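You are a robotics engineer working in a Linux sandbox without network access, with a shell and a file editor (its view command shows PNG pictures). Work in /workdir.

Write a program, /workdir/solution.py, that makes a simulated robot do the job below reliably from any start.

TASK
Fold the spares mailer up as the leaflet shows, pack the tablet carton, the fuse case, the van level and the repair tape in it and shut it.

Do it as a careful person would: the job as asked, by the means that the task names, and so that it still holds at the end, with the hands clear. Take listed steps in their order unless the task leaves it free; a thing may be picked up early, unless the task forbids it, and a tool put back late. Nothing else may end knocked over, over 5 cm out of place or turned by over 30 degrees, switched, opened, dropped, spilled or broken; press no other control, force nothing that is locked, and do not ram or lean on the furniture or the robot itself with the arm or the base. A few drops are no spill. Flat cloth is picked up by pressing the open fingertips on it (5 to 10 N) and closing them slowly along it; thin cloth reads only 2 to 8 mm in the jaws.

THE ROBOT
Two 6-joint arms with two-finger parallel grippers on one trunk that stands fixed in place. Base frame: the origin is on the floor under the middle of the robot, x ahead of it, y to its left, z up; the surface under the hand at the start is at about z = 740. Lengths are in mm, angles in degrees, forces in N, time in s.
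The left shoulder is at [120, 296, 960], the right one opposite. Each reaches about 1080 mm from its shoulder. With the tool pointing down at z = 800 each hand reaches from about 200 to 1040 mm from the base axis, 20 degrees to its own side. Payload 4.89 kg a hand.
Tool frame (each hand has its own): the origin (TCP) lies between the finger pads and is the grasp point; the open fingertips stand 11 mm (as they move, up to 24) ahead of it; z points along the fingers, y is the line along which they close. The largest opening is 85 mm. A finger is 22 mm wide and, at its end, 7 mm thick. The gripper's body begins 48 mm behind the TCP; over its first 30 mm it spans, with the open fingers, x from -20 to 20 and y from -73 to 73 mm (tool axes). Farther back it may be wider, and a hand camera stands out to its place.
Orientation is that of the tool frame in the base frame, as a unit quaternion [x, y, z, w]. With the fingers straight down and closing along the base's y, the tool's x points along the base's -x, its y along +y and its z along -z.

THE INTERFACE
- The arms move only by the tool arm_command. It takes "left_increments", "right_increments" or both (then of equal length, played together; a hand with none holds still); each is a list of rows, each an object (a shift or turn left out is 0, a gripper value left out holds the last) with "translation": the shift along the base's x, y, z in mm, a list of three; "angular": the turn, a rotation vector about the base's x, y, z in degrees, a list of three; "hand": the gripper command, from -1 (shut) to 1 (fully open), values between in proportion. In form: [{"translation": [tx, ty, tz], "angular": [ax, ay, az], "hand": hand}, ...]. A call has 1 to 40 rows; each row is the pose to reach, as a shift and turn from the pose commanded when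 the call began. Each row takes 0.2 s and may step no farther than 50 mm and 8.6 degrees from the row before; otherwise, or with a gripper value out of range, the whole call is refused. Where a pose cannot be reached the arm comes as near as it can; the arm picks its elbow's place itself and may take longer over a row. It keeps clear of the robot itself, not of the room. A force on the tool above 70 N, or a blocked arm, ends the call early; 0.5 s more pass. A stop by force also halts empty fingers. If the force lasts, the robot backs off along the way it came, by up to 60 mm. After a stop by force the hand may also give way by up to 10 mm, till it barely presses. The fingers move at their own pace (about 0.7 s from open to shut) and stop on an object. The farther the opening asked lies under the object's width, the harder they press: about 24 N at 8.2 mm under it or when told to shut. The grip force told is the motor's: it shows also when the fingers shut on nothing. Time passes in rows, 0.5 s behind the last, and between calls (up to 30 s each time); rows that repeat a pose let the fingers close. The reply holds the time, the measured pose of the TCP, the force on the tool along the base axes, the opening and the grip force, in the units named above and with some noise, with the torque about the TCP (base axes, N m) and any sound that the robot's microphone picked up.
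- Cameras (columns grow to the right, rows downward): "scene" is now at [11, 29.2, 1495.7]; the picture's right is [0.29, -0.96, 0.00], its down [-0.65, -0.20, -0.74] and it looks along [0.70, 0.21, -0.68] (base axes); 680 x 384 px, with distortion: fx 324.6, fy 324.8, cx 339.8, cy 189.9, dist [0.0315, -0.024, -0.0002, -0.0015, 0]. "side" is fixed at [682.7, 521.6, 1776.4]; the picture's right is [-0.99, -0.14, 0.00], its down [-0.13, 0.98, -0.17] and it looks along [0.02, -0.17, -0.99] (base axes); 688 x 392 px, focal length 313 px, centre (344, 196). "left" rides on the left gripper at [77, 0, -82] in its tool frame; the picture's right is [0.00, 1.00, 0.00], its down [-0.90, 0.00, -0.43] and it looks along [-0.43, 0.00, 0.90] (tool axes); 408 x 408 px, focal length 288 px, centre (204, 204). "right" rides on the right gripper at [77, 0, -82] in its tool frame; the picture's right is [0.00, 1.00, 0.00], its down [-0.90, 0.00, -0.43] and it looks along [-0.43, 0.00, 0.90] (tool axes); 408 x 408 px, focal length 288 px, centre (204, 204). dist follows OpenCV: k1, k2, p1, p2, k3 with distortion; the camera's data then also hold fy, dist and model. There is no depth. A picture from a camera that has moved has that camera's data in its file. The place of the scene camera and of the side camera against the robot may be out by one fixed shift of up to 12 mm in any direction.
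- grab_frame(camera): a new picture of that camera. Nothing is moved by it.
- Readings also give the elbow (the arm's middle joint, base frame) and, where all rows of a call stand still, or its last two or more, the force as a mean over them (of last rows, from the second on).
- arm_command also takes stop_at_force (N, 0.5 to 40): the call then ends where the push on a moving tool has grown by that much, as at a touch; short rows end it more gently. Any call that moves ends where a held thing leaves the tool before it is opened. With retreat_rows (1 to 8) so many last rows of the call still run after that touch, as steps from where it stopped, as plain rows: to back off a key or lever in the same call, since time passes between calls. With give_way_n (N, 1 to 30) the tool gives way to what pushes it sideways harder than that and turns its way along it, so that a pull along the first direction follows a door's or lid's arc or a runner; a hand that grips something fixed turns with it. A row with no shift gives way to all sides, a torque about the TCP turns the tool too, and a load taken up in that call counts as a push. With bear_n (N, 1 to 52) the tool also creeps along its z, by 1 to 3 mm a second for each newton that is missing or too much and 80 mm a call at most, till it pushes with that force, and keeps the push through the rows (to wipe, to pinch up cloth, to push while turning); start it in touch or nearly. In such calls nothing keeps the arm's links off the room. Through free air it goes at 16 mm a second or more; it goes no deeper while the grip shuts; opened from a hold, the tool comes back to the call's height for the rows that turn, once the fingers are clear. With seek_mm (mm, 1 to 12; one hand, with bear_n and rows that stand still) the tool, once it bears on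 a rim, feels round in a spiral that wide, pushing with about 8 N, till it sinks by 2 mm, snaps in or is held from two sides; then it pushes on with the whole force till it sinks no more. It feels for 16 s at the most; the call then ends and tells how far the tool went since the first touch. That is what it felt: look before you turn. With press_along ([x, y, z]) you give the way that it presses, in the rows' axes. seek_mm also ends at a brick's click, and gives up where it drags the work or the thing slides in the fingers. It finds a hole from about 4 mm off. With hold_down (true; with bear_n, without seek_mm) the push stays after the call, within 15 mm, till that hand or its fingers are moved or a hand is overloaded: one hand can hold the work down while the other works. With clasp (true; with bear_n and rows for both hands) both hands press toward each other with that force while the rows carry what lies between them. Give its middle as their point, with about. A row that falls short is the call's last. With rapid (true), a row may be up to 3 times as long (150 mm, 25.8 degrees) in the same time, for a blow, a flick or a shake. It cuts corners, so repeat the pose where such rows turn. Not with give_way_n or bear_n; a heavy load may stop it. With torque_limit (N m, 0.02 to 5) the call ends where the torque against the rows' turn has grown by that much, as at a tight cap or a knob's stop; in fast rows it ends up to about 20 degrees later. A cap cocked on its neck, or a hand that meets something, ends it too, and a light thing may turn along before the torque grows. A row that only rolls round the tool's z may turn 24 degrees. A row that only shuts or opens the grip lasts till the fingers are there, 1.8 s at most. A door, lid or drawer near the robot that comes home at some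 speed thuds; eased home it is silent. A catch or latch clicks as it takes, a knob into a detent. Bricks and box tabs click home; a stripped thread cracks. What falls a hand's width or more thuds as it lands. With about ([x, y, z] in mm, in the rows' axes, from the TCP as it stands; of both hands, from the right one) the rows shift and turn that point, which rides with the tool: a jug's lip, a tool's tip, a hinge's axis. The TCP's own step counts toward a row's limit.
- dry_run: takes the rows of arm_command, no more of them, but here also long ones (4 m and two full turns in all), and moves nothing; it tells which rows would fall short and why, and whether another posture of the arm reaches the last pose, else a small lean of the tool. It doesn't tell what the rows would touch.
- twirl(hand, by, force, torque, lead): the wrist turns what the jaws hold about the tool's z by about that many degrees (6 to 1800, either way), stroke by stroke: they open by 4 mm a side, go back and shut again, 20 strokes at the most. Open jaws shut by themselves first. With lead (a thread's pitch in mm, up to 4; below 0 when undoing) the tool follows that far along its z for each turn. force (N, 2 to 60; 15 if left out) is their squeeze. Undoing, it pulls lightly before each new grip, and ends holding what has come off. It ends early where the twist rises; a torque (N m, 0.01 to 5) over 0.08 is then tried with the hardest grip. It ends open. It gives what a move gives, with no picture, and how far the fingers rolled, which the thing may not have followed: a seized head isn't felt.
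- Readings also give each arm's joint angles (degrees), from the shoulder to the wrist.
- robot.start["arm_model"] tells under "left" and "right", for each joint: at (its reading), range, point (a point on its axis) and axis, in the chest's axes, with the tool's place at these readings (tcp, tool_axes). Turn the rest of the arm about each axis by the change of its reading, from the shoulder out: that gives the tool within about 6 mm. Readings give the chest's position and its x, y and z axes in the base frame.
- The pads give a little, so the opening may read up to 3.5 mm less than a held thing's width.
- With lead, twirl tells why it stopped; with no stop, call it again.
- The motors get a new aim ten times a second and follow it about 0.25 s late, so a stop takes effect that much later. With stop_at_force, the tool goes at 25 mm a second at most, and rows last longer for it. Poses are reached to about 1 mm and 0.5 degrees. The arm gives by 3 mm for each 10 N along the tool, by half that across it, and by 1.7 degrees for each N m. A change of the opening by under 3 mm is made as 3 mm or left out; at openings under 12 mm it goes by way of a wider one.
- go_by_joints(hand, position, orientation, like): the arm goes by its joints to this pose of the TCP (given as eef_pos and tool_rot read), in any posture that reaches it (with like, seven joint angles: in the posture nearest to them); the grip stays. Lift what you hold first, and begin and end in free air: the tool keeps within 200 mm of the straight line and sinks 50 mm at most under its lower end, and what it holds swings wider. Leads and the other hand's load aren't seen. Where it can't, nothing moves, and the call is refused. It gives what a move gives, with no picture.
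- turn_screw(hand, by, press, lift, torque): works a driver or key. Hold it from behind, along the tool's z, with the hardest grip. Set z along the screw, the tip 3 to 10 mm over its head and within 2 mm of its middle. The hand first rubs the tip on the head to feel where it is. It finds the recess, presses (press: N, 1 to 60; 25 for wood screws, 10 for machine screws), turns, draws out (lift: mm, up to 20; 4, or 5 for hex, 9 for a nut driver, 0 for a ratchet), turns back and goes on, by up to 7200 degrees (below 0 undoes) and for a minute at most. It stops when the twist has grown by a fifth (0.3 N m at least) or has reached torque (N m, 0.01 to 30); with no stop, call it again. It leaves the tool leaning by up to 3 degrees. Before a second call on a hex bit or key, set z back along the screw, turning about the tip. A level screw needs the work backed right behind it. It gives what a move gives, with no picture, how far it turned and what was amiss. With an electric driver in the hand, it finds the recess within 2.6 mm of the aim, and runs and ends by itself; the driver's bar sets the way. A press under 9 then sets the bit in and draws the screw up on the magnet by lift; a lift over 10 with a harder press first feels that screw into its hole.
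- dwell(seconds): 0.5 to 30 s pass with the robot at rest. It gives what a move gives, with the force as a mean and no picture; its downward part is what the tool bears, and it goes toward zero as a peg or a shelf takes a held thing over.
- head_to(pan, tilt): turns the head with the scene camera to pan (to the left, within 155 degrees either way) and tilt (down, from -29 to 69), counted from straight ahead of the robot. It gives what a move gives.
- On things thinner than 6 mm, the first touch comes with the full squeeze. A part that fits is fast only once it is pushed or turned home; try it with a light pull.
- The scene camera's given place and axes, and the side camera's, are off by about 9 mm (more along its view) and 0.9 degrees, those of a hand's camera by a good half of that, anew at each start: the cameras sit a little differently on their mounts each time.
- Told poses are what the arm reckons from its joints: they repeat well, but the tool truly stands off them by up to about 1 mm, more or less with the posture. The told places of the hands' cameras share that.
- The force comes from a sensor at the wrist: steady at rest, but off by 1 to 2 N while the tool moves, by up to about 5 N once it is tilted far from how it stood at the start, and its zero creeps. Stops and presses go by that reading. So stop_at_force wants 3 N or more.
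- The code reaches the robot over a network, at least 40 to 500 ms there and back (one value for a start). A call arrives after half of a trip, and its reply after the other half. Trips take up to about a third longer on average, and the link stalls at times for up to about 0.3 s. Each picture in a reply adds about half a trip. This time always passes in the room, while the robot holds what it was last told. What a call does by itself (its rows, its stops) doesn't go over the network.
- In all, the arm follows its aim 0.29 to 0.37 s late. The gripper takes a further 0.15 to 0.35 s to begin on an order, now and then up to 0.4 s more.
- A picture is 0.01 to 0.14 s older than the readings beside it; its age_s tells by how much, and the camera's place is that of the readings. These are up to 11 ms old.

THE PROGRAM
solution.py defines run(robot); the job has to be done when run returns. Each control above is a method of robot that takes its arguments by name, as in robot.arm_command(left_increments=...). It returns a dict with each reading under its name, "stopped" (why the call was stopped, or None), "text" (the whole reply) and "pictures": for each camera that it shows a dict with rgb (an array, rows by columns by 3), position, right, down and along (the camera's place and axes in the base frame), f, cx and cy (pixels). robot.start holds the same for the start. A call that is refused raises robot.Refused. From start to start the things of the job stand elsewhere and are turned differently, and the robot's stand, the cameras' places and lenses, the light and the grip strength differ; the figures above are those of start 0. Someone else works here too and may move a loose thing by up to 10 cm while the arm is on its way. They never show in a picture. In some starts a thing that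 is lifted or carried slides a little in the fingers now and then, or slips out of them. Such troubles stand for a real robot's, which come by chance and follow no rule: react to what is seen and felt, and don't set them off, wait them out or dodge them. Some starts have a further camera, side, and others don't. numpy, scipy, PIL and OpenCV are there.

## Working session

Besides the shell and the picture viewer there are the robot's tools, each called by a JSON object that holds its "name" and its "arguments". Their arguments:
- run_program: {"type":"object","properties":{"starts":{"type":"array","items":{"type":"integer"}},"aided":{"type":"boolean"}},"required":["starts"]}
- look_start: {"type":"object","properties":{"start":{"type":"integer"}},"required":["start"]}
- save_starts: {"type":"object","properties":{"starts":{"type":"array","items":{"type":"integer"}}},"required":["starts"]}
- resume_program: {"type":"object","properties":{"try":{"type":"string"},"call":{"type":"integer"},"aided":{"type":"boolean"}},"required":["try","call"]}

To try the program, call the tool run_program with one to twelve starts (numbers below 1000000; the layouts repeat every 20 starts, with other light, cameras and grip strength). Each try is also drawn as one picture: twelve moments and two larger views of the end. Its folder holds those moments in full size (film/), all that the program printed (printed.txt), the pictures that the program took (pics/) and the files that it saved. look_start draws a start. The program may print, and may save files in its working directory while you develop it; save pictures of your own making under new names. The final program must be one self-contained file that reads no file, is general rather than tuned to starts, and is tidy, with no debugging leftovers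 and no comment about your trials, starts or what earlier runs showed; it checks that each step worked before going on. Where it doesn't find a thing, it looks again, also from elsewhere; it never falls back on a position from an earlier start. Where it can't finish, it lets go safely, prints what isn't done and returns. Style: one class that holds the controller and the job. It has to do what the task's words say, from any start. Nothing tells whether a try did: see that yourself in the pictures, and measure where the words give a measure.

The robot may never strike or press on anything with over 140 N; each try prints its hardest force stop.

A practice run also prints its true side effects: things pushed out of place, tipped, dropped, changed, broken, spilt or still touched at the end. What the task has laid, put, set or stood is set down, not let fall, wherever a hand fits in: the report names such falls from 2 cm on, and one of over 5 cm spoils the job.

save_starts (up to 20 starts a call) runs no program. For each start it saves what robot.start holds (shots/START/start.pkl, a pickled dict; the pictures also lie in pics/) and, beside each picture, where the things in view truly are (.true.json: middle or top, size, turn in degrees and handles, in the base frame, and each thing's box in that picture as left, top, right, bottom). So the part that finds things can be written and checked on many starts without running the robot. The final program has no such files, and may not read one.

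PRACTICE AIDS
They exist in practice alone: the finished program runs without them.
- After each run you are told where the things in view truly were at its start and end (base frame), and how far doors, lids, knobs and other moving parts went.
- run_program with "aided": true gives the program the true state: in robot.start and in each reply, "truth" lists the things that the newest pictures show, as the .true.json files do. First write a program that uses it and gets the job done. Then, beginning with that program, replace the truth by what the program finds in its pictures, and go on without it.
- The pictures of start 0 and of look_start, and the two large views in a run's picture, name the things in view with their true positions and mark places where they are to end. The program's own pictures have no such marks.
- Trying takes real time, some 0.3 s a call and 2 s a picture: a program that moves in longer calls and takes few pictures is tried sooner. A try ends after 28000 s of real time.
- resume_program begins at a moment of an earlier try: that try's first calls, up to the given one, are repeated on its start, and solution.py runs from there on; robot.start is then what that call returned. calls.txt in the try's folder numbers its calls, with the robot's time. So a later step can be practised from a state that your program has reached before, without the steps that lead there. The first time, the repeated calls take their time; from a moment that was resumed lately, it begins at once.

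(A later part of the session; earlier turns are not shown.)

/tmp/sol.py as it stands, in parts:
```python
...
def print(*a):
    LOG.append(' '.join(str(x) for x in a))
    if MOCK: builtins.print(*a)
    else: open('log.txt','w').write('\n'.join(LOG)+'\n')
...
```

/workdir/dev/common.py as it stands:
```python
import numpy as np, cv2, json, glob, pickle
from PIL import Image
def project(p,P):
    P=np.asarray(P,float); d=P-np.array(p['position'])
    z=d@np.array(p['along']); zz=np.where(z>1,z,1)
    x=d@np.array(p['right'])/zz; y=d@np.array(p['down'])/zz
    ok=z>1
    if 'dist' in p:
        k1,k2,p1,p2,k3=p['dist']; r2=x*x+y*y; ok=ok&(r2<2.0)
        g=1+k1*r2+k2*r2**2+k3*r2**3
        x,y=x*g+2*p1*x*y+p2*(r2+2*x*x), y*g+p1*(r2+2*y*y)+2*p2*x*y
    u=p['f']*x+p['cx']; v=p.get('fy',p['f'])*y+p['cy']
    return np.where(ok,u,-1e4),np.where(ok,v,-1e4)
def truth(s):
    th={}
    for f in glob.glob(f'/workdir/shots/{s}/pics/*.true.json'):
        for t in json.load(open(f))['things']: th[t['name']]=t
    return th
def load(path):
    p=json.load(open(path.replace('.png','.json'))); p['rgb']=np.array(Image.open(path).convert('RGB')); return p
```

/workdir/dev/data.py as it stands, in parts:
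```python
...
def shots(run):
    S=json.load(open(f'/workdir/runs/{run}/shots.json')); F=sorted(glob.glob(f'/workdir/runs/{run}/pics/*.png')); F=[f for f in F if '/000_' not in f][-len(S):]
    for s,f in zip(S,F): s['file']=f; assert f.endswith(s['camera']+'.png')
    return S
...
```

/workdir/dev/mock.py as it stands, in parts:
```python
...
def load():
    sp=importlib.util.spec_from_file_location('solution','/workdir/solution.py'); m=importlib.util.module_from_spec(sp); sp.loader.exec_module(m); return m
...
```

```bash
cd /workdir; tail -45 runs/025_start62/log.txt | cut -c1-220; echo; tail -45 runs/025_start69/log.txt | cut -c1-220
```

```text
312 t592 sight rt True [0.5 0.2] -25
316 t595 sight rt True [-0.6 -0.2] 20
319 t601 pick['repair tape', 'right']   | L [-0.  1. -1.] 84.8 R [-0. -1. -1.] 49.6
323 t606 hold rt seen [-3.7  0.4] true [ 0.8 -0.3 -0.7]  | L [ 0.  0. -1.] 84.8 R [ 0. -0. -0.] 49.6 11.0
327 t615 set_down['repair tape', 'right', 7]   | L [ 0.  1. -0.] 84.8 R [-0. -0. -0.] 56.8
330 t619 in rt True [31.8 11.6 30. ] off [-0.3  0. ] 0.3 tilt 0 
333 t624 track l True 0.26/0.26 moved 0 off [-0.5  0. ] 0.3 tilt 0 
335 t631 pinch['left', 'lid']   | L [ 0.  1. -2.] 2.8 R [-1.  0.  0.] 84.8
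338 t634 track r True 0.26/0.26 moved 1 off [-0.3  0.3] 0.5 tilt 0 
342 t648 wait[4] off [-0.3 -0.7] -0.5 tilt 0 tuck=55  | L [ 0.  1. -2.] 3.2 R [-0. -1.  7.] 48.9
350 t663 track r True 0.27/0.27 moved 0 off [-0.3  0.3] -0.3 tilt 0 tuck=29
352 t670 pinch['right', 'front wall']   | L [ 0.  1. -1.] 85.3 R [-2. -1.  2.] 2.8
356 t673 track l True 0.18/0.18 moved 1 off [ 0.3 -0.6] -0.8 tilt 0 
   STOP 358 stopped in row 27 (left hand): the held thing left the tool; the commanded pose is now the measured one crease_flap/fold_wing
361 t689 wait[4] off [1.3 0.4] -0.8 tilt 0 lw=156  | L [ 1.  3. -2.] 14.0 R [-1. -3.  1.] 3.2
366 t698 track l True 0.22/0.22 moved 1 off [-0.7  0. ] 0.4 tilt 0 
      crease left wing 84.0 true None
372 t708 track l True 0.29/0.29 moved 0 off [-0.6  0.2] 0.1 tilt 0 tuck=29
374 t715 pinch['left', 'front wall']   | L [-0.  0. -0.] 2.8 R [-2.  0.  1.] 85.3
378 t718 track r True 0.15/0.15 moved 1 off [ 0.5 -1.9] 0.8 tilt 0 
382 t733 wait[4] off [-1.5 -0.9] 1.8 tilt 0 rw=156  | L [1. 3. 9.] 3.2 R [-2. -1.  1.] 14.0
387 t742 track r True 0.21/0.21 moved 0 off [-0.4 -1.3] -0.5 tilt 0 
      crease right wing 86.0 true None
394 t756 track r True 0.31/0.31 moved 2 off [-0.1  0.3] -0.1 tilt 0 tuck=29
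401 t779 wait[3] off [   0.7 -108.7] -0.1 tilt 0 lid=87  | L [ 0.  1. -0.] 85.3 R [-4. -1. 19.] 68.0
404 t787 wait[3] off [   0.7 -109.7] -0.1 tilt 0 lid=52 tuck=25  | L [-0.  1. -0.] 85.3 R [-1.  0.  1.] 84.8
407 t789 track r False 0.06/0.08 moved 0 off [   0.7 -109.7] -0.1 tilt 0 lid=52 tuck=25
410 t793 track r True 0.12/0.17 moved 110 off [ 0.1 -0.2] 0.1 tilt 0 lid=52 tuck=25
      crease lid 4.0 true 52.3
Trying again: the lid will not stay shut.
413 t797 track r True 0.23/0.23 moved 0 off [ 0.1 -0.5] -0.4 tilt 0 tuck=25 lid=52
      crease lid 54.0 true 52.3
419 t817 wait[3] off [0.2 1.5] -0.4 tilt 0 tuck=23 lid=87  | L [-0.  1. -0.] 85.3 R [ 4. -2. 15.] 68.5
422 t825 wait[3] off [0.1 0.5] -0.4 tilt 0 tuck=25 lid=54  | L [-0.  1. -0.] 85.3 R [-1.  0.  1.] 85.3
425 t827 track r True 0.16/0.16 moved 1 off [-0.1 -0.4] -0.4 tilt 0 tuck=25 lid=54
      crease lid 56.0 true 53.8
Trying again: the lid will not stay shut.
428 t829 track r True 0.16/0.17 moved 1 off [-0.7 -0.1] -0.4 tilt 0 tuck=25 lid=54
      crease lid 56.0 true 53.8
434 t849 wait[3] off [-0.7  1.9] -0.4 tilt 0 tuck=23 lid=87  | L [ 0.  0. -0.] 85.3 R [ 4. -2. 14.] 68.7
437 t857 wait[3] off [0.3 1.9] -0.4 tilt 0 tuck=25 lid=54  | L [ 0.  0. -0.] 85.3 R [-1.  0.  0.] 85.3
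440 t859 track r True 0.17/0.17 moved 1 off [-0.1  0.5] -0.5 tilt 0 tuck=25 lid=54
      crease lid 56.0 true 54.1
Stopped: the lid will not stay shut.  Not done: shutting it.
442 t863 end off [-0.1  0.5] -0.5 tilt 0 tuck=25 lid=54  | L [ 0.  1. -0.] 85.3 R [-1. -0.  1.] 85.3

259 t567 sight fc True [-1.2  1.3] 0
263 t572 sight fc True [-3.5 -1.1] 1
266 t578 pick['fuse case', 'left']   | L [ 0.  0. -1.] 43.9 R [ 0.  0. -0.] 85.2
270 t585 hold fc seen [0. 0.] true [ 3.2  0.6 -0.4]  | L [ 1.  0. -1.] 43.9 R [ 0.  0. -0.] 85.2 22.3
274 t596 set_down['fuse case', 'left', 7]   | L [ 1. -0. -1.] 51.2 R [-0.  1. -1.] 85.2
277 t600 in fc True [31.4 10.1 12. ] off [1.4 1.1] -0.1 tilt 0 
281 t608 track r True 0.24/0.24 moved 3 off [-1.7  0.9] 0.1 tilt 0 
284 t614 sight vl True [ 0.3 -2.6] 0
288 t620 sight vl True [ 4.  -3.6] -1
291 t626 pick['van level', 'right']   | L [0. 0. 0.] 85.2 R [-0.  0. -1.] 43.9
294 t633 hold vl seen [-1.5 -1.4] true [ 5.3 -0.3 -0.2]  | L [0. 0. 0.] 85.2 R [-0.  1. -1.] 43.9 27.2
298 t643 set_down['van level', 'right', 7]   | L [-0.  0.  0.] 85.2 R [-0.  1. -1.] 51.2
301 t647 in vl True [-33.7  13.8  30. ] off [-1.7  0.9] 0.1 tilt 0 
304 t651 track r True 0.26/0.26 moved 0 off [-1.7  0.9] 0.1 tilt 0 
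307 t656 sight rt True [-0.5 -1.6] -26
311 t660 sight rt True [-1.8 -3.7] -26
314 t667 pick['repair tape', 'right']   | L [ 0.  0. -0.] 85.2 R [-0.  1. -2.] 49.7
317 t671 hold rt seen [-1.4 -1.9] true [ 4.8  0.4 -0. ]  | L [-0.  0. -0.] 85.2 R [-1.  1. -1.] 49.7 7.1
321 t681 set_down['repair tape', 'right', 7]   | L [-0.  0. -0.] 85.2 R [-1.  2. -2.] 57.2
324 t685 in rt True [29.3 12.9 30. ] off [-1.7  0.9] 0.1 tilt 0 
327 t690 track l True 0.26/0.26 moved 3 off [1.7 0.8] -0.1 tilt 0 
329 t698 pinch['left', 'lid']   | L [ 4. -1.  0.] 3.2 R [-0.  1. -1.] 85.2
332 t702 track r True 0.24/0.24 moved 4 off [-1.8  0.9] -0.1 tilt 0 
336 t716 wait[4] off [-2.8 -1.1] -1.1 tilt 0 tuck=54  | L [ 6. -2.  0.] 3.2 R [-1.  1.  7.] 49.7
344 t733 track r True 0.26/0.26 moved 1 off [-3.   0.5] 0.7 tilt 0 tuck=29
346 t740 pinch['right', 'front wall']   | L [1. 0. 0.] 85.2 R [ 0.  0. -1.] 2.9
350 t743 track l True 0.14/0.14 moved 4 off [1.7 0.2] -0.3 tilt 0 
   STOP 352 stopped in row 27 (left hand): the held thing left the tool; the commanded pose is now the measured one crease_flap/fold_wing
355 t760 wait[4] off [2.7 0.2] -0.3 tilt 0 lw=154  | L [ 2.  0. -0.] 14.0 R [ 0.  0. -1.] 2.9
360 t770 track l True 0.23/0.21 moved 2 off [ 1.7 -1.1] 0.4 tilt 0 
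      crease left wing 86.0 true None
366 t781 track l True 0.26/0.26 moved 1 off [1.3 0.2] 0.5 tilt 0 lw=86 tuck=29
368 t788 pinch['left', 'front wall']   | L [-0.  0.  0.] 2.9 R [-1.  1. -1.] 85.2
372 t792 track r True 0.15/0.15 moved 3 off [-1.5  0.2] 0.4 tilt 0 lw=86
   STOP 374 stopped in row 27 (right hand): the held thing left the tool; the commanded pose is now the measured one crease_flap/fold_wing
377 t808 wait[4] off [-3.5  1.2] 1.4 tilt 0 rw=159  | L [-1.  3.  1.] 3.2 R [-1. -2. -2.] 12.0
382 t818 track r True 0.22/0.20 moved 2 off [-0.6 -0. ] -0.1 tilt 0 lw=86
      crease right wing 86.0 true None
389 t833 track r True 0.24/0.24 moved 1 off [-1.4  0.6] -0.1 tilt 0 rw=93 tuck=29 lw=86
396 t858 wait[3] off [  -0.6 -112.4] -0.1 tilt 0 lid=87 rw=93  | L [-0.  0. -0.] 84.8 R [-3. -2. 14.] 68.8
399 t866 wait[3] off [  -0.6 -112.4] -0.1 tilt 0 rw=93 lid=53 tuck=26  | L [-0.  0. -0.] 84.8 R [-1.  1. -2.] 85.2
402 t868 track r True 0.07/0.13 moved 29 off [  28.3 -111.8] -0.1 tilt 0 rw=93 lid=53 tuck=26
      crease lid 92.0 true 52.8
The mailer is folded, packed and shut.
404 t873 end off [  28.3 -111.8] -0.1 tilt 0 rw=93  | L [-0.  0. -0.] 84.8 R [-0.  1. -1.] 85.2
```

```bash
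cd /workdir; cat dev/crop.py; ls runs/025_start62/pics | tail -40 | tr '\n' ' '; python3 -c "
import json
S=json.load(open('runs/025_start62/shots.json'))
for i,s in enumerate(S):
    if s['n']>325: print(i,s['n'],s['camera'],s['caller'][:4])
s=[s for s in S if s['n']==342][0]
for k,t in s['truth'].items(): print(k,t)
"
```

```text
import json,glob,sys,numpy as np,cv2
from PIL import Image
from common import *
run=sys.argv[1]; cam=sys.argv[2]; a,b=int(sys.argv[3]),int(sys.argv[4]); cols=int(sys.argv[5]); Z=int(sys.argv[6]) if len(sys.argv)>6 else 320
S=json.load(open(f'../runs/{run}/shots.json')); F=[f for f in sorted(glob.glob(f'../runs/{run}/pics/*.png'))]
F=F[-len(S):]
out=[]
for s,f in zip(S,F):
    if not(a<=s['n']<=b) or s['camera'] not in cam: continue
    p=load(f); im=p['rgb']
    if s['camera']=='scene' and s['origin']:
        u,v=project(p,np.array(s['origin'])+(0,0,110)); W=75; K=Z/2/W
        im=cv2.warpAffine(im,np.array([[K,0,K*(W-u+.5)],[0,K,K*(W-v+.5)]],float),(Z,Z),flags=cv2.INTER_CUBIC)
    else: im=cv2.resize(im,(Z,Z),interpolation=cv2.INTER_AREA)
    im=np.clip(255*(im/255.)**.8,0,255).astype('u1'); cv2.putText(im,str(s['n']),(3,14),0,.5,(255,255,0),1)
    out.append(im)
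while len(out)%cols: out.append(out[0]*0)
Image.fromarray(np.vstack([np.hstack(out[i:i+cols]) for i in range(0,len(out),cols)])).save('/tmp/m.png'); print(len(out))
407_scene.json 407_scene.png 412_left.json 412_left.png 418_left.json 418_left.png 424_right.json 424_right.png 429_scene.json 429_scene.png 434_right.json 434_right.png 441_right.json 441_right.png 449_scene.json 449_scene.png 452_scene.json 452_scene.png 455_right.json 455_right.png 458_right.json 458_right.png 461_right.json 461_right.png 467_scene.json 467_scene.png 470_scene.json 470_scene.png 473_right.json 473_right.png 476_right.json 476_right.png 482_scene.json 482_scene.png 485_scene.json 485_scene.png 488_right.json 488_right.png 490_scene.json 490_scene.png 65 330 right ['look', 'stow', 'insist', 'pack']
66 333 left ['look', 'locate', 'fold_tuck_flap', 'insist']
67 338 right ['look', 'locate', 'fold_tuck_flap', 'insist']
68 342 scene ['note', 'f', 'crease_flap', 'fold_tuck_flap']
69 350 right ['look', 'locate', 'pinch_front_wall', 'fold_wing']
70 356 left ['look', 'locate', 'fold_wing', 'insist']
71 361 scene ['note', 'f', 'crease_flap', 'fold_wing']
72 366 left ['look', 'locate', 'fold_wing', 'insist']
73 372 left ['look', 'locate', 'pinch_front_wall', 'fold_wing']
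74 378 right ['look', 'locate', 'fold_wing', 'insist']
75 382 scene ['note', 'f', 'crease_flap', 'fold_wing']
76 387 right ['look', 'locate', 'fold_wing', 'insist']
77 394 right ['look', 'locate', 'shut_lid', 'insist']
78 401 scene ['note', 'f', 'shut_lid', 'insist']
79 404 scene ['note', 'f', 'shut_lid', 'insist']
80 407 right ['look', 'locate', 'shut_lid', 'insist']
81 410 right ['look', 'locate', 'shut_lid', 'insist']
82 413 right ['look', 'locate', 'shut_lid', 'insist']
83 419 scene ['note', 'f', 'shut_lid', 'insist']
84 422 scene ['note', 'f', 'shut_lid', 'insist']
85 425 right ['look', 'locate', 'shut_lid', 'insist']
86 428 right ['look', 'locate', 'shut_lid', 'insist']
87 434 scene ['note', 'f', 'shut_lid', 'insist']
88 437 scene ['note', 'f', 'shut_lid', 'insist']
89 440 right ['look', 'locate', 'shut_lid', 'insist']
90 442 scene ['note', 'run', '<module>', '_run_code']
spares mailer {'name': 'spares mailer', 'centre': [496.0, 47.0, 741.0], 'size': [196.0, 113.0, 3.0], 'yaw': -90.0, 'tilt': 0, 'foot_top_z': [740.0, 743.0]}
tablet carton {'name': 'tablet carton', 'centre': [500.0, 79.0, 752.0], 'size': [78.0, 46.0, 19.0], 'yaw': -180.0, 'tilt': 0, 'foot_top_z': [743.0, 762.0]}
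inside {'name': 'spares mailer inside', 'top': [500.0, 47.0, 743.0], 'size': [152.0, 86.0], 'yaw': -90.0}
fuse case {'name': 'fuse case', 'centre': [504.0, 15.0, 752.0], 'size': [62.0, 44.0, 18.0], 'yaw': 0.0, 'tilt': 0, 'foot_top_z': [743.0, 761.0]}
van level {'name': 'van level', 'centre': [507.0, 80.0, 770.0], 'size': [56.0, 44.0, 16.0], 'yaw': 0.0, 'tilt': 0, 'foot_top_z': [762.0, 778.0]}
repair tape {'name': 'repair tape', 'centre': [507.0, 15.0, 770.0], 'size': [54.0, 54.0, 19.0], 'yaw': 149.0, 'tilt': 0, 'foot_top_z': [761.0, 780.0]}
left wing {'name': 'spares mailer left lid wing', 'centre': [552.0, 156.0, 855.0], 'handles': [[552.0, 175.0, 867.0]], 'moves': 'turns', 'axis': [-0.01, 0.0, 1.0], 'pivot': [553.0, 134.0, 853.0], 'now': 0.6, 'shut_open': [90.0, 0.0]}
tuck {'name': 'spares mailer tuck flap', 'centre': [531.0, 47.0, 924.0], 'handles': [[517.0, 47.0, 933.0]], 'moves': 'turns', 'axis': [0.0, -1.0, 0.0], 'pivot': [552.0, 47.0, 909.0], 'now': 55.3, 'shut_open': [90.0, 0.0]}
lid {'name': 'spares mailer lid', 'centre': [552.0, 47.0, 854.0], 'moves': 'turns', 'axis': [0.0, -1.0, 0.0], 'pivot': [553.0, 47.0, 799.0], 'now': 0.4, 'shut_open': [90.0, 0.0]}
left wall top {'name': 'spares mailer left wall top', 'centre': [496.0, 143.0, 800.0], 'moves': 'turns', 'axis': [1.0, 0.0, 0.0], 'pivot': [496.0, 146.0, 799.0], 'now': 82.3, 'shut_open': [90.0, 0.0]}
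left back ear {'name': 'spares mailer left back ear', 'centre': [528.0, 142.0, 769.0], 'handles': [[508.0, 143.0, 765.0]], 'moves': 'turns', 'axis': [0.0, 0.0, 1.0], 'pivot': [553.0, 142.0, 771.0], 'now': 89.5, 'shut_open': [90.0, 0.0]}
left inner wall {'name': 'spares mailer left inner wall', 'centre': [496.0, 139.0, 772.0], 'handles': [[496.0, 138.0, 751.0]], 'moves': 'turns', 'axis': [1.0, 0.0, 0.0], 'pivot': [496.0, 139.0, 800.0], 'now': 97.0, 'shut_open': [90.0, 0.0]}
left outer wall {'name': 'spares mailer left outer wall', 'centre': [496.0, 146.0, 771.0], 'moves': 'turns', 'axis': [1.0, 0.0, 0.0], 'pivot': [496.0, 146.0, 741.0], 'now': 89.6, 'shut_open': [90.0, 0.0]}
left front ear {'name': 'spares mailer left front ear', 'centre': [464.0, 143.0, 769.0], 'handles': [[484.0, 143.0, 766.0]], 'moves': 'turns', 'axis': [0.01, 0.0, -1.0], 'pivot': [440.0, 142.0, 771.0], 'now': 89.5, 'shut_open': [90.0, 0.0]}
back {'name': 'spares mailer back wall', 'centre': [553.0, 47.0, 771.0], 'moves': 'turns', 'axis': [0.0, -1.0, 0.0], 'pivot': [553.0, 47.0, 741.0], 'now': 89.9, 'shut_open': [90.0, 0.0]}
right wing {'name': 'spares mailer right lid wing', 'centre': [552.0, -61.0, 855.0], 'handles': [[552.0, -81.0, 867.0]], 'moves': 'turns', 'axis': [0.01, 0.0, -1.0], 'pivot': [552.0, -40.0, 853.0], 'now': 0.8, 'shut_open': [90.0, 0.0]}
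```

```bash
cd /workdir/dev; python3 crop.py 025_start62 scene,right 338 410 4 400
```

```text
12
```

View /tmp/m.png

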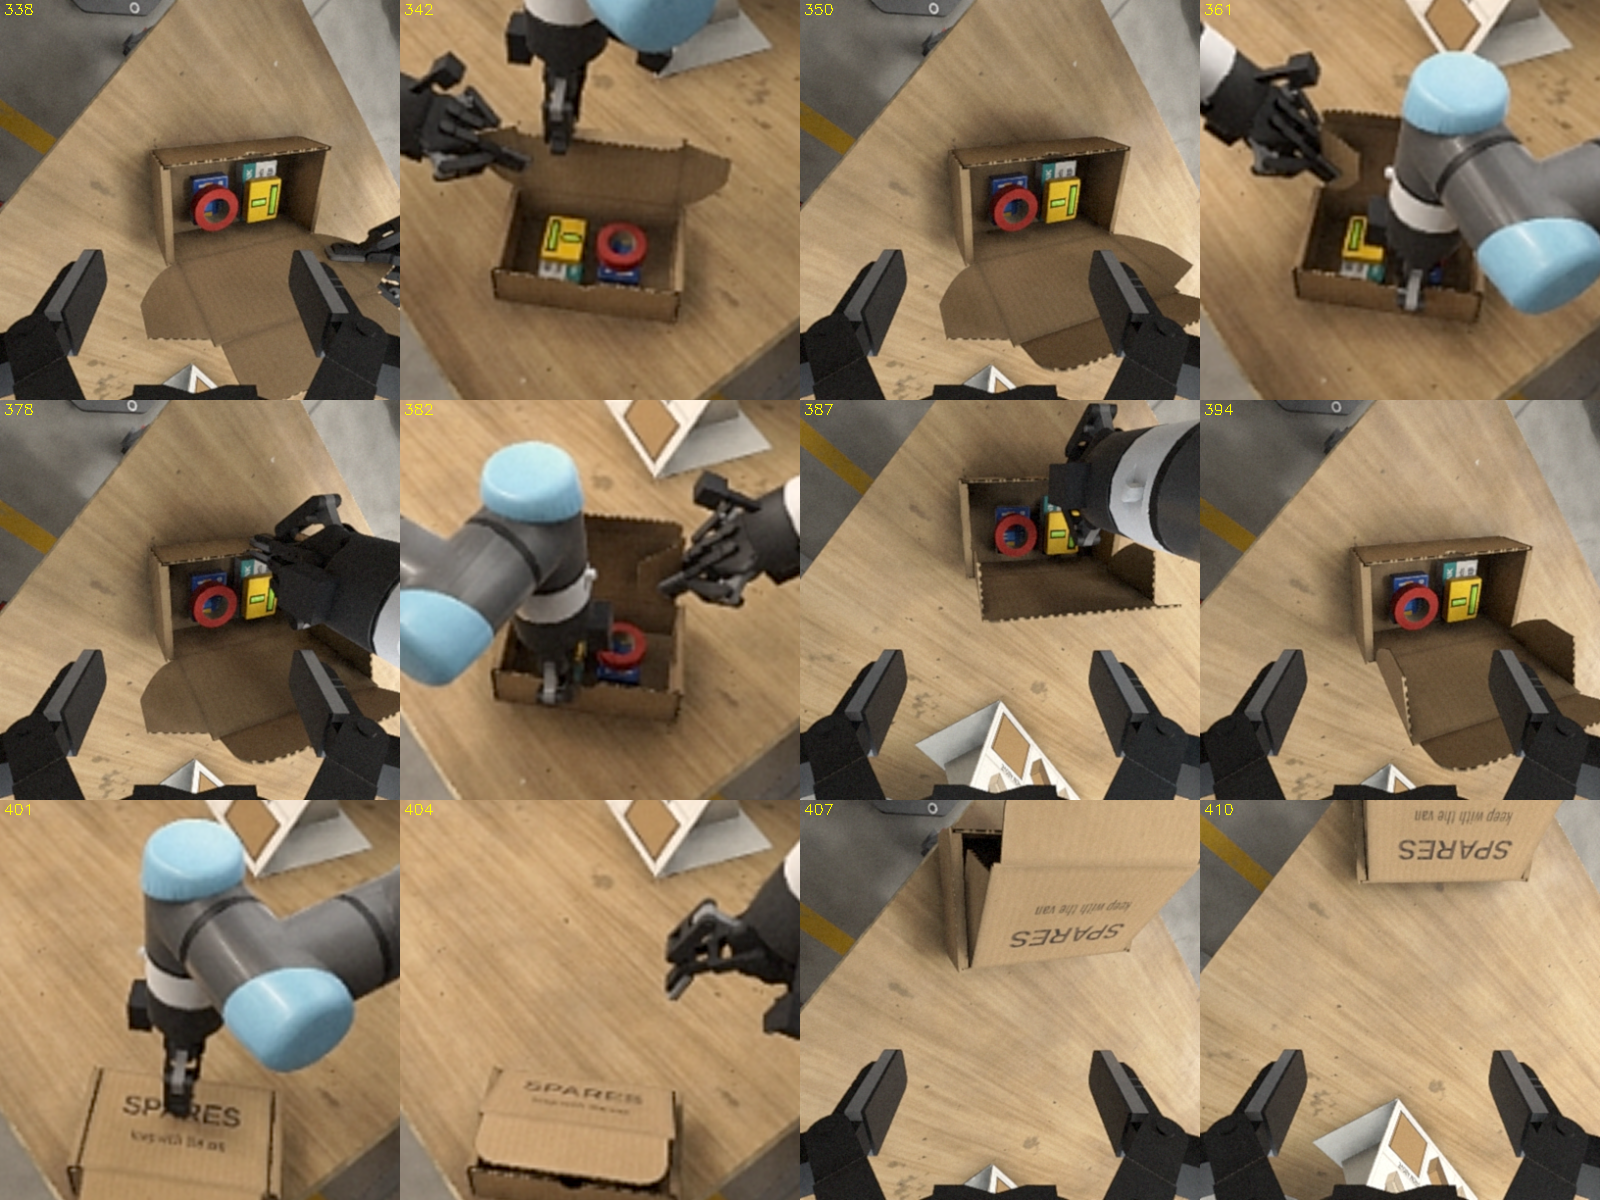

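```bash
cd /workdir; python3 -c "
import json,numpy as np
np.set_printoptions(suppress=True,precision=1)
from scipy.spatial.transform import Rotation as Ro
for run,ns in (('025_start62',(342,361)),('020_start4',(58,60,63,65,106,109,112,115,118,121))):
  S=json.load(open(f'runs/{run}/shots.json'))
  for s in S:
    if s['n'] in ns and s['camera']=='scene':
        r=s['readings']; M=Ro.from_euler('z',s['yaw'],degrees=True).as_matrix(); o=np.array(s['origin'])
        h='left' if s['n']==361 else 'right'
        p=(np.array(r[h+'_eef_pos'])-o)@M; R=M.T@Ro.from_quat(r[h+'_tool_rot']).as_matrix()
        t=s['alltruth'].get('tuck',{})
        print(run,s['n'],p,'z',R[:,2].round(2).tolist(),r[h+'_grip_width'],'tuck',t.get('now'),'pivot',(np.array(t['pivot'])-o)@M,'handle',(np.array(t['handles'][0])-o)@M, 'centre',(np.array(t['centre'])-o)@M)
"; sed -n 335,345p runs/025_start62/calls.txt | cut -c1-300
```

```text
025_start62 342 [-35.6  51.1 183.2] z [-0.0, -0.0, -1.0] 48.9 tuck 55.3 pivot [  0.3  55.3 169. ] handle [ -0.1  20.3 193. ] centre [  0.1  34.3 184. ]
025_start62 361 [-84.7  52.2 115.4] z [0.7, -0.01, -0.71] 14.0 tuck 29.3 pivot [  1.1  56.4 169. ] handle [  0.8  35.4 207. ] centre [  0.9  44.4 191. ]
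020_start4 58 [-34.5  60.7 222.6] z [-0.0, 0.0, -1.0] 32.0 tuck 17.9 pivot [  0.  53. 169.] handle [  0.  39. 210.] centre [  0.  44. 193.]
020_start4 60 [-35.2  51.3 189.3] z [-0.0, -0.0, -1.0] 51.1 tuck 49.6 pivot [  0.  54. 169.] handle [  0.  21. 197.] centre [  0.  34. 185.]
020_start4 63 [-35.8  50.5 170.2] z [-0.01, -0.01, -1.0] 44.6 tuck 75.4 pivot [ -1.  66. 169.] handle [  0.  25. 182.] centre [  0.  41. 177.]
020_start4 65 [-34.9  50.7 251. ] z [-0.01, -0.0, -1.0] 47.2 tuck 42.3 pivot [  0.  57. 169.] handle [  0.  28. 201.] centre [  0.  40. 188.]
335 631.1 s arm_command
336 633.3 s arm_command
337 634.2 s arm_command
338 634.3 s grab_frame
339 636.8 s arm_command
340 643.7 s arm_command
341 648.3 s dwell
342 648.3 s grab_frame
343 650.4 s arm_command
344 651.7 s arm_command
345 653.0 s arm_command
```

```bash
cd /workdir/dev; python3 crop.py 020_start4 scene,left,right 55 65 3 520; ls ../runs/020_start4/pics | head -80 | tr '\n' ' '
```

```text
6
189_left.json 189_left.png 190_scene.json 190_scene.png 193_left.json 193_left.png 203_left.json 203_left.png 206_left.json 206_left.png 216_left.json 216_left.png 220_right.json 220_right.png 229_right.json 229_right.png 233_right.json 233_right.png 243_right.json 243_right.png 245_left.json 245_left.png 248_scene.json 248_scene.png 249_right.json 249_right.png 252_scene.json 252_scene.png 254_scene.json 254_scene.png 257_scene.json 257_scene.png 259_scene.json 259_scene.png 268_scene.json 268_scene.png 270_scene.json 270_scene.png 273_scene.json 273_scene.png 275_scene.json 275_scene.png 279_right.json 279_right.png 285_scene.json 285_scene.png 287_scene.json 287_scene.png 290_scene.json 290_scene.png 292_scene.json 292_scene.png 297_left.json 297_left.png 299_scene.json 299_scene.png 300_left.json 300_left.png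 302_scene.json 302_scene.png 303_left.json 303_left.png 305_scene.json 305_scene.png 306_left.json 306_left.png 308_scene.json 308_scene.png 309_left.json 309_left.png 311_scene.json 311_scene.png 312_left.json 312_left.png 314_scene.json 314_scene.png 315_left.json 315_left.png 318_scene.json 318_scene.png 
```

View /tmp/m.png

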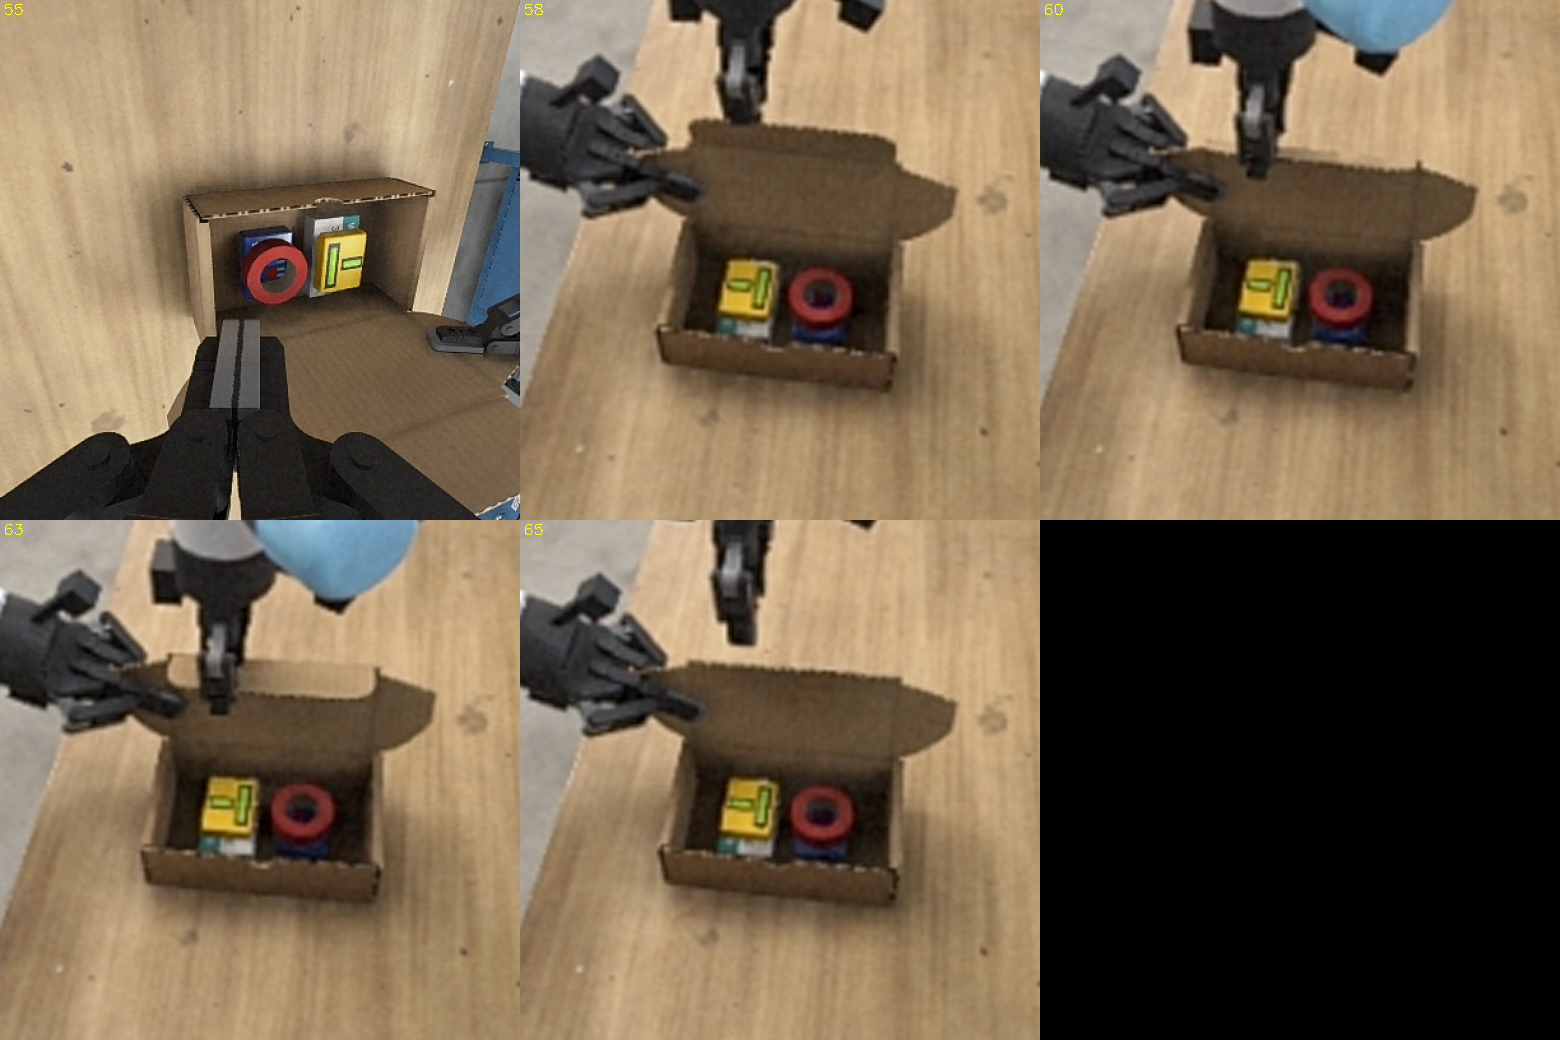

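```bash
cd /workdir; tail -22 runs/025_start63/log.txt | cut -c1-330; cat dev/mock2.py; cat dev/r_survey.py; cat dev/mall.sh; cat dev/data.py
```

```text
Trying again: the repair tape was not gripped.
102 t182 sight rt True [0.7 1.8] 35
107 t193 sight rt True [0.4 0.5] -55
110 t199 pick['repair tape', 'right']   | L [-1.  0. -0.] 84.8 R [ 0.  0. -1.] 49.6
114 t208 set_down['repair tape', 'right', 20]   | L [-1.  1.  0.] 84.8 R [-0.  0. -1.] 70.3
115 t211 twist[-19]   | L [-1.  0. -0.] 84.8 R [-0. -0.  0.] 70.3
118 t216 track l True 0.34/0.34 moved 0 off [ 1.5 -1.1] 0.1 tilt 0 
   STOP 123 stopped in row 2 (left hand): the held thing left the tool; the commanded pose is now the measured one rub/twist
124 t228 twist[-19]   | L [-0.  1.  0.] 52.0 R [ 0. -1. -1.] 70.3
127 t233 track l True 0.33/0.33 moved 1 off [ 1.3 -1.1] -0.3 tilt 0 
132 t247 slide[80]   | L [-2.  0.  0.] 0.0 R [0. 0. 0.] 70.3
135 t251 track l True 0.31/0.31 moved 3 off [ 1.5 -1.7] -0.0 tilt 0 
140 t262 slide[40]   | L [-2.  0.  0.] 0.0 R [ 0.  0. -0.] 70.3
143 t266 track l True 0.31/0.31 moved 4 off [ 0.7 -1.2] -0.1 tilt 0 
   TEXT 145 left hand out of reach, approached as far as the arm can: row 5 (row 5: the arm would meet the robot's body; short by 11.0 mm and 0.0 degrees) fetch_blank/fold_front
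146 t272 fetch_blank[] off [ 0.7 -1.2] -0.1 tilt 0   | L [-1.  1.  0.] 85.2 R [ 0. -0. -0.] 70.3
Trying again: the left hand fell short of its aim.
   TEXT 148 left hand out of reach, approached as far as the arm can: row 3 (row 3: the arm would meet the robot's body; short by 11.0 mm and 0.0 degrees) back_off/free_hands
Stopped: the left hand fell short of its aim.  Not done: folding the mailer, packing it, shutting it.
   TEXT 150 left hand out of reach, approached as far as the arm can: row 1 (row 1: the arm would meet the robot's body; short by 23.0 mm and 0.0 degrees) back_off/free_hands
The hands could not be drawn back all the way: the left hand fell short of its aim.
151 t276 end off [ 0.7 -1.2] -0.1 tilt 0   | L [-1. -0.  0.] 85.2 R [-0.  0. -1.] 70.3
import sys,pickle,importlib.util,numpy as np,glob,os
sys.path.insert(0,'/workdir/dev')
from geo import Arm,gripper,pdist,Rot,A,rz,unit
from common import truth,load as loadpic
from mock import old,segd
from scipy.spatial import cKDTree as K
class Mock:
    class Refused(Exception): pass
    def __init__(s,n,verbose=1):
        s.start=pickle.load(open(f'/workdir/shots/{n}/start.pkl','rb')); s.T=truth(n); s.no=n; s.v=verbose; s.start.pop('truth',0)
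        s.arm={h:Arm(h,s.start) for h in('left','right')}; s.q={h:a.q0.copy() for h,a in s.arm.items()}
        s.cmd={h:a.fk(a.q0)[:2] for h,a in s.arm.items()}; s.g={h:85. for h in s.arm}; s.t=0; s.job=None; s.n=0; s.pics=0
    def leaflet(s):
        j=s.job; P=j.fixtures.data[:-1]; P=P[:len(P)//5]; u=(P-j.corner[:2])@j.edge[:2]; v=(P-j.corner[:2])@j.inward[:2]
        k=(v>330)&(u<1150); v0=np.percentile(v[k],1); k&=v<v0+50; u0,u1=u[k].min(),u[k].max()
        if s.v>1: print('   leaflet u %.0f %.0f v %.0f'%(u0,u1,v0))
        a,b=np.meshgrid(np.linspace(u0,u0+430,43),np.linspace(0,1,34)); a=a.ravel()[:,None]; b=b.ravel()[:,None]
        s.leaf=K(j.corner+a*j.edge+(v0+135*b)*j.inward+b*A(0,0,265))
        if 'leaflet' in s.T:
            L=s.T['leaflet']; a,b=np.meshgrid(np.linspace(-210,210,43),np.linspace(0,1,34)); s.leaf=K(A(*L['centre'][:2],740)+np.c_[a.ravel(),-96+135*b.ravel(),265*b.ravel()]@rz(L['yaw']).T)
    def state(s,stopped=None):
        o={'t':s.t,'stopped':stopped,'text':'','pictures':{}}
        for h in s.arm:
            p,R=s.cmd[h]; o[h+'_eef_pos']=list(p); o[h+'_tool_rot']=list(Rot.from_matrix(R).as_quat()); o[h+'_grip_width']=round(max(s.g[h],2.5),1); o[h+'_wrist_force']=[0,0,0]; o[h+'_grasp_force']=20
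        return o
    def arm_command(s,left_increments=None,right_increments=None,**kw):
        s.n+=1; inc={h:r for h,r in(('left',left_increments),('right',right_increments)) if r}; N=len(next(iter(inc.values()))); assert N<=40 and all(len(r)==N for r in inc.values())
        base=dict(s.cmd); msg={}; touch={}; stop=None; j=s.job
        f=sys._getframe(); names=[]
        while f:
            if f.f_code.co_filename.endswith('sol.py') and f.f_code.co_name not in('call','move','go','run','jaws','f','insist','<genexpr>'): names.append(f'{f.f_code.co_name}:{f.f_lineno}')
            f=f.f_back
        nm=' '.join(names)
        if 'stop_at_force' in kw and not nm.startswith('pick'): N=max(1,N-3); stop=f'stopped in row {N}: as much as was asked'
        def worst(k,v,i):
            if k not in msg or v<msg[k][0]: msg[k]=(round(float(v),1),i)
        for i in range(N):
            for h,r in inc.items():
                p=base[h][0]+r[i]['translation']; R=Rot.from_rotvec(r[i]['angular'],degrees=True).as_matrix()@base[h][1]
                dp=np.linalg.norm(p-s.cmd[h][0]); da=np.linalg.norm(Rot.from_matrix(R@s.cmd[h][1].T).as_rotvec(degrees=True))
                assert dp<=50 and da<=8.6,(dp,da,names)
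                q,e=s.arm[h].ik(p,R,s.q[h]); dq=abs(q-s.q[h]).max(); s.q[h]=q; s.cmd[h]=(p,R); s.g[h]=(r[i]['hand']+1)*42.5
                if e>1: worst(h+' IK',-e,i)
                if dq>25: worst(h+' jump',-dq,i)
                m=np.minimum(q-s.arm[h].lim[:,0],s.arm[h].lim[:,1]-q)
                if m.min()<6: worst(f'{h} limit{m.argmin()}',m.min(),i)
                if abs(np.sin(np.radians(q[4])))<.2: worst(h+' sing',abs(np.sin(np.radians(q[4])))*57,i)
                H=gripper(s.g[h])@R.T+p
                if j.corner is not None:
                    low=H[H[:,2]<746]
                    if len(low):
                        low=low[j.inside_table(low)>-5]
                        if len(low) and low[:,2].min()<741 and 'rub' not in nm: worst(h+' table',low[:,2].min()-740,i)
                    low=H[H[:,2]<775]
                    if len(low) and j.items:
                        d=np.hypot(np.maximum(j.gaps(low,j.handling).min(0),0),np.maximum(low[:,2]-759,0)).min()
                        if d<10: worst(h+' item',d,i)
                    if s.v>1 and j.origin is not None:
                        L=(H-j.origin)@rz(j.yaw); L=L[(L[:,2]<235)&(abs(L[:,0])<235)&(L[:,1]>-130)&(L[:,1]<290)]
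                        if len(L):
                            for k,d in pdist(L,{old(k):v for k,v in j.angles.items()}).items():
                                if d<4: touch.setdefault(h[0]+':'+k,[]).append(i)
            C={h:s.arm[h].capsules(s.q[h]) for h in s.arm}
            d=min(segd(a,b,c,e)-r1-r2 for a,b,r1 in C['left'][2:] for c,e,r2 in C['right'][2:])
            if d<25: worst('arms',d,i)
            if np.linalg.norm(s.cmd['left'][0]-s.cmd['right'][0])<320:
                Hs=[gripper(s.g[h])[::5]@s.cmd[h][1].T+s.cmd[h][0] for h in s.arm]; d=K(Hs[0]).query(Hs[1],distance_upper_bound=30)[0].min()
                if d<20: worst('hands',d,i)
            for h in inc:
                for a,b,r in C[h][2:5]:
                    z=min(a[2],b[2])-r-740
                    if z<20: worst(h+' wristlow',z,i)
                    for w in a+(b-a)*np.linspace(0,1,5)[:,None]:
                        if w[0]-r<100 and abs(w[1])-r<150: worst(h+' trunk',w[0]-r,i)
                if j.corner is not None:
                    G=gripper(s.g[h])[::7]
                    P=np.vstack([np.c_[a+(b-a)*np.linspace(0,1,10)[:,None],np.full(10,r)] for a,b,r in C[h][2:]]+[np.c_[G@s.cmd[h][1].T+s.cmd[h][0],np.zeros(len(G))]])
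                    d=(s.leaf.query(P[:,:3],distance_upper_bound=120)[0]-P[:,3]).min()
                    if d<15: worst(h+' leaflet',d,i)
                    if j.origin is not None and j.angles['back'] and not j.angles['lid'] and 'raise_back' not in nm and 'shut_lid' not in nm:
                        Q=np.vstack([np.c_[a+(b-a)*np.linspace(0,1,10)[:,None],np.full(10,r+5)] for a,b,r in C[h][1:5]]); L=(Q[:,:3]-j.origin)@rz(j.yaw)
                        d=min((np.linalg.norm(np.maximum(abs(L-c)-e,0),axis=1)-Q[:,3]).min() for c,e in((A(0,58,110),A(84,4,111)),(A(0,58,110),A(135,4,53)),(A(0,0,30),A(100,58,30))))
                        if d<6.5: worst(h+' armbox',d,i)
                    d=(j.depth-(P[:,:3]-j.corner)@j.inward-P[:,3]).min()
                    if d<15: worst(h+' wall',d,i)
        s.t+=N*.2+.9
        touch={k:v for k,v in touch.items() if s.v>2 or not any(w in names[0] for w in('roll_side','fold_ear','_front_wall','raise_back','rub','fetch_blank','latch','crease_flap','shut_lid','pinch'))}
        if s.v and (msg or touch): print('      call',s.n,N,names[:3],msg,{k:(v[0],v[-1]) for k,v in touch.items()})
        return s.state(stop)
    def grab_frame(s,camera):
        s.t+=.4; s.pics+=1; return {'pictures':{camera:s.start['pictures'][camera]},'text':''}
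    def head_to(s,**k): s.t+=1.5; return s.state()
    def dwell(s,seconds): s.t+=seconds+.4; return s.state()
def module():
    out=f'/tmp/{os.getpid()}sol.py'; os.system(f'/workdir/src/mk.sh "" {out}')
    sp=importlib.util.spec_from_file_location('solution',out); m=importlib.util.module_from_spec(sp); sp.loader.exec_module(m); m.MOCK=True; return m
def table(j,shot):
    n=j.robot.no; F=glob.glob(f'/workdir/runs/*_start*/survey.pkl'); F=[f for f in F if int(f.split('start')[1].split('/')[0])%20==n]
    if F:
        d=pickle.load(open(sorted(F)[-1],'rb')); j.corner,j.edge,j.inward,j.depth,j.fixtures=d['corner'],d['edge'],d['inward'],d['depth'],K(d['fixtures'])
    else:
        if os.path.exists(f'/workdir/runs/021_start{n+20}'):
            import data; shot=data.pic([x for x in data.shots(f'021_start{n+20}') if x['camera']=='scene'][0])
        type(j).__mro__[-2].find_table(j,shot)
    j.robot.leaflet()
if __name__=='__main__':
    m=module(); v=int(sys.argv[1]); os.system('/workdir/src/mk.sh "" /tmp/sol.py')
    class J(m.MailerJob):
        def __init__(s,r): super().__init__(r); r.job=s; s.held={}; s.handling=None
        def mount_error(s,*a): return np.zeros(6)
        def refine_edge(s,*a): pass
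        def find_table(s,shot): table(s,shot)
        def draw_nearer(s,n):
            r=super().draw_nearer(n); c=s.items[n][0]
            if r: s.items[n]=(c+30*m.heading(m.homeward(s.rubbed,c)),s.items[n][1]); out.append('drag '+s.rubbed[0]+' '+m.short(n))
            return r
        def search_mailer(s,*a): M=s.robot.T['spares mailer']; return A(*M['centre'][:2],740),M['yaw']
        def track(s,shot): s.view=(shot,0); return True
        def crease_angle(s,n,*a): return s.angles[n]
        def spot_item(s,shot,n,*a): t=s.robot.T[n]; return A(*t['centre'][:2],740),t['yaw']
        def sight(s,*a): return True
        def hold_of(s,n,h,e): s.look(h); return e
        def lies_in_mailer(s,*a): return True
        def holds(s,h): return True
        def jaws(s,h,g): s.held[h]=False; super().jaws(h,g)
        def pinch(s,h,w): s.jaws(h,0.); s.held[h]=True
        def pinches(s,h): return s.held.get(h)
        def opening(s,h): return 9.5 if s.aim[h].gap==0 else super().opening(h) if hasattr(s,'held') else 85
        def latch_side_wall(s,side): s.held[m.HAND[side]]=True; super().latch_side_wall(side)
        def take_readings(s,r): s.readings=r; s.clicks=2
        def look_at_item(s,n,h): s.handling=n; super().look_at_item(n,h)
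        def park(s,h): super().park(h)
        def fold_ear(s,*a): s.handling=None; super().fold_ear(*a)
        def pick(s,n,h,packing=False):
            g=super().pick(n,h,packing); s.last='%s%.0f/c%.0f'%(h[0],np.degrees(np.arccos(-g.pose.R[2,2])),g.cost)
            if packing and g.cost>10: out.append(f'pack {m.short(n)} {s.last}')
            return g
        def set_aside(s,n):
            super().set_aside(n); out.append(f'{m.short(n)} {s.last}->{s.items[n][0][:2].astype(int)}'); s.robot.spots[n]=s.items[n]
        def find_blank(s): s.handling=None; super().find_blank()
        def rub(s,*a): s.rubbed=a[0]; super().rub(*a)
        def twist(s,a):
            s.rubbed=0; super().twist(a)
            if s.rubbed: out.append('twist %.0f clear %.0f'%(a,s.clearance(m.swept([(s.origin,s.yaw)]))))
        def slide(s,a):
            s.rubbed=0; super().slide(a)
            if s.rubbed: out.append('slide %.0f clear %.0f'%(a,s.clearance(m.swept([(s.origin,s.yaw)]))))
        def turn_front_wall(s,a,b,c):
            if b==90 and a<90: out.append('route %.0f %s'%(s.clearance(m.swept(s.route())),s.workplace[:2].astype(int)))
            super().turn_front_wall(a,b,c)
    J.opening=lambda s,h:(9.5 if s.aim[h].gap==0 else s.readings[h+'_grip_width']) if hasattr(s,'held') else 85
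    for n in sys.argv[2:]:
        r=Mock(int(n),v); print('== start',n); out=[]; r.spots={}; j=J(r); j.run(); print('  ',', '.join(out),'| t',round(r.t))

def run(robot):
    import pickle
    j=Dev(robot)
    try: j.survey()
    finally:
        pickle.dump(dict(corner=j.corner,edge=j.edge,inward=j.inward,depth=j.depth,fixtures=j.fixtures.data,workplace=j.workplace,items=j.items,origin=j.origin,yaw=j.yaw,truth=j.robot.tr),open('survey.pkl','wb'))
    print(j.tag(),{short(k):(v[0]-j.robot.tr[k]['centre'])[:2].round() for k,v in j.items.items()})
(python3 mock2.py 1 0 1 2 3 4 5 6 7 8 9 > /tmp/m1.txt 2>&1) & python3 mock2.py 1 10 11 12 13 14 15 16 17 18 19 > /tmp/m2.txt 2>&1; wait; cat /tmp/m1.txt /tmp/m2.txt | grep -v "The mailer is folded" | cut -c1-300
import json,glob,numpy as np
from common import load
def shots(run):
    S=json.load(open(f'/workdir/runs/{run}/shots.json')); F=sorted(glob.glob(f'/workdir/runs/{run}/pics/*.png')); F=[f for f in F if '/000_' not in f][-len(S):]
    for s,f in zip(S,F): s['file']=f; assert f.endswith(s['camera']+'.png')
    return S
import importlib.util,pickle,os,time
def module():
    os.system('/workdir/dev/mk.sh /dev/null /tmp/sol.py')
    sp=importlib.util.spec_from_file_location('solution','/tmp/sol.py'); m=importlib.util.module_from_spec(sp); sp.loader.exec_module(m); m.MOCK=True; return m
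def job(m):
    class R: start=pickle.load(open('/workdir/shots/0/start.pkl','rb'))
    return m.MailerJob(R)
def pic(s):
    p=load(s['file'])
    for k in('position','right','down','along'): p[k]=np.array(p[k],float)
    return p
R21=[f'021_start{n}' for n in (20,21,23,24,26,29,32,34,38,39)]
np.set_printoptions(suppress=True,precision=1,linewidth=200)
```

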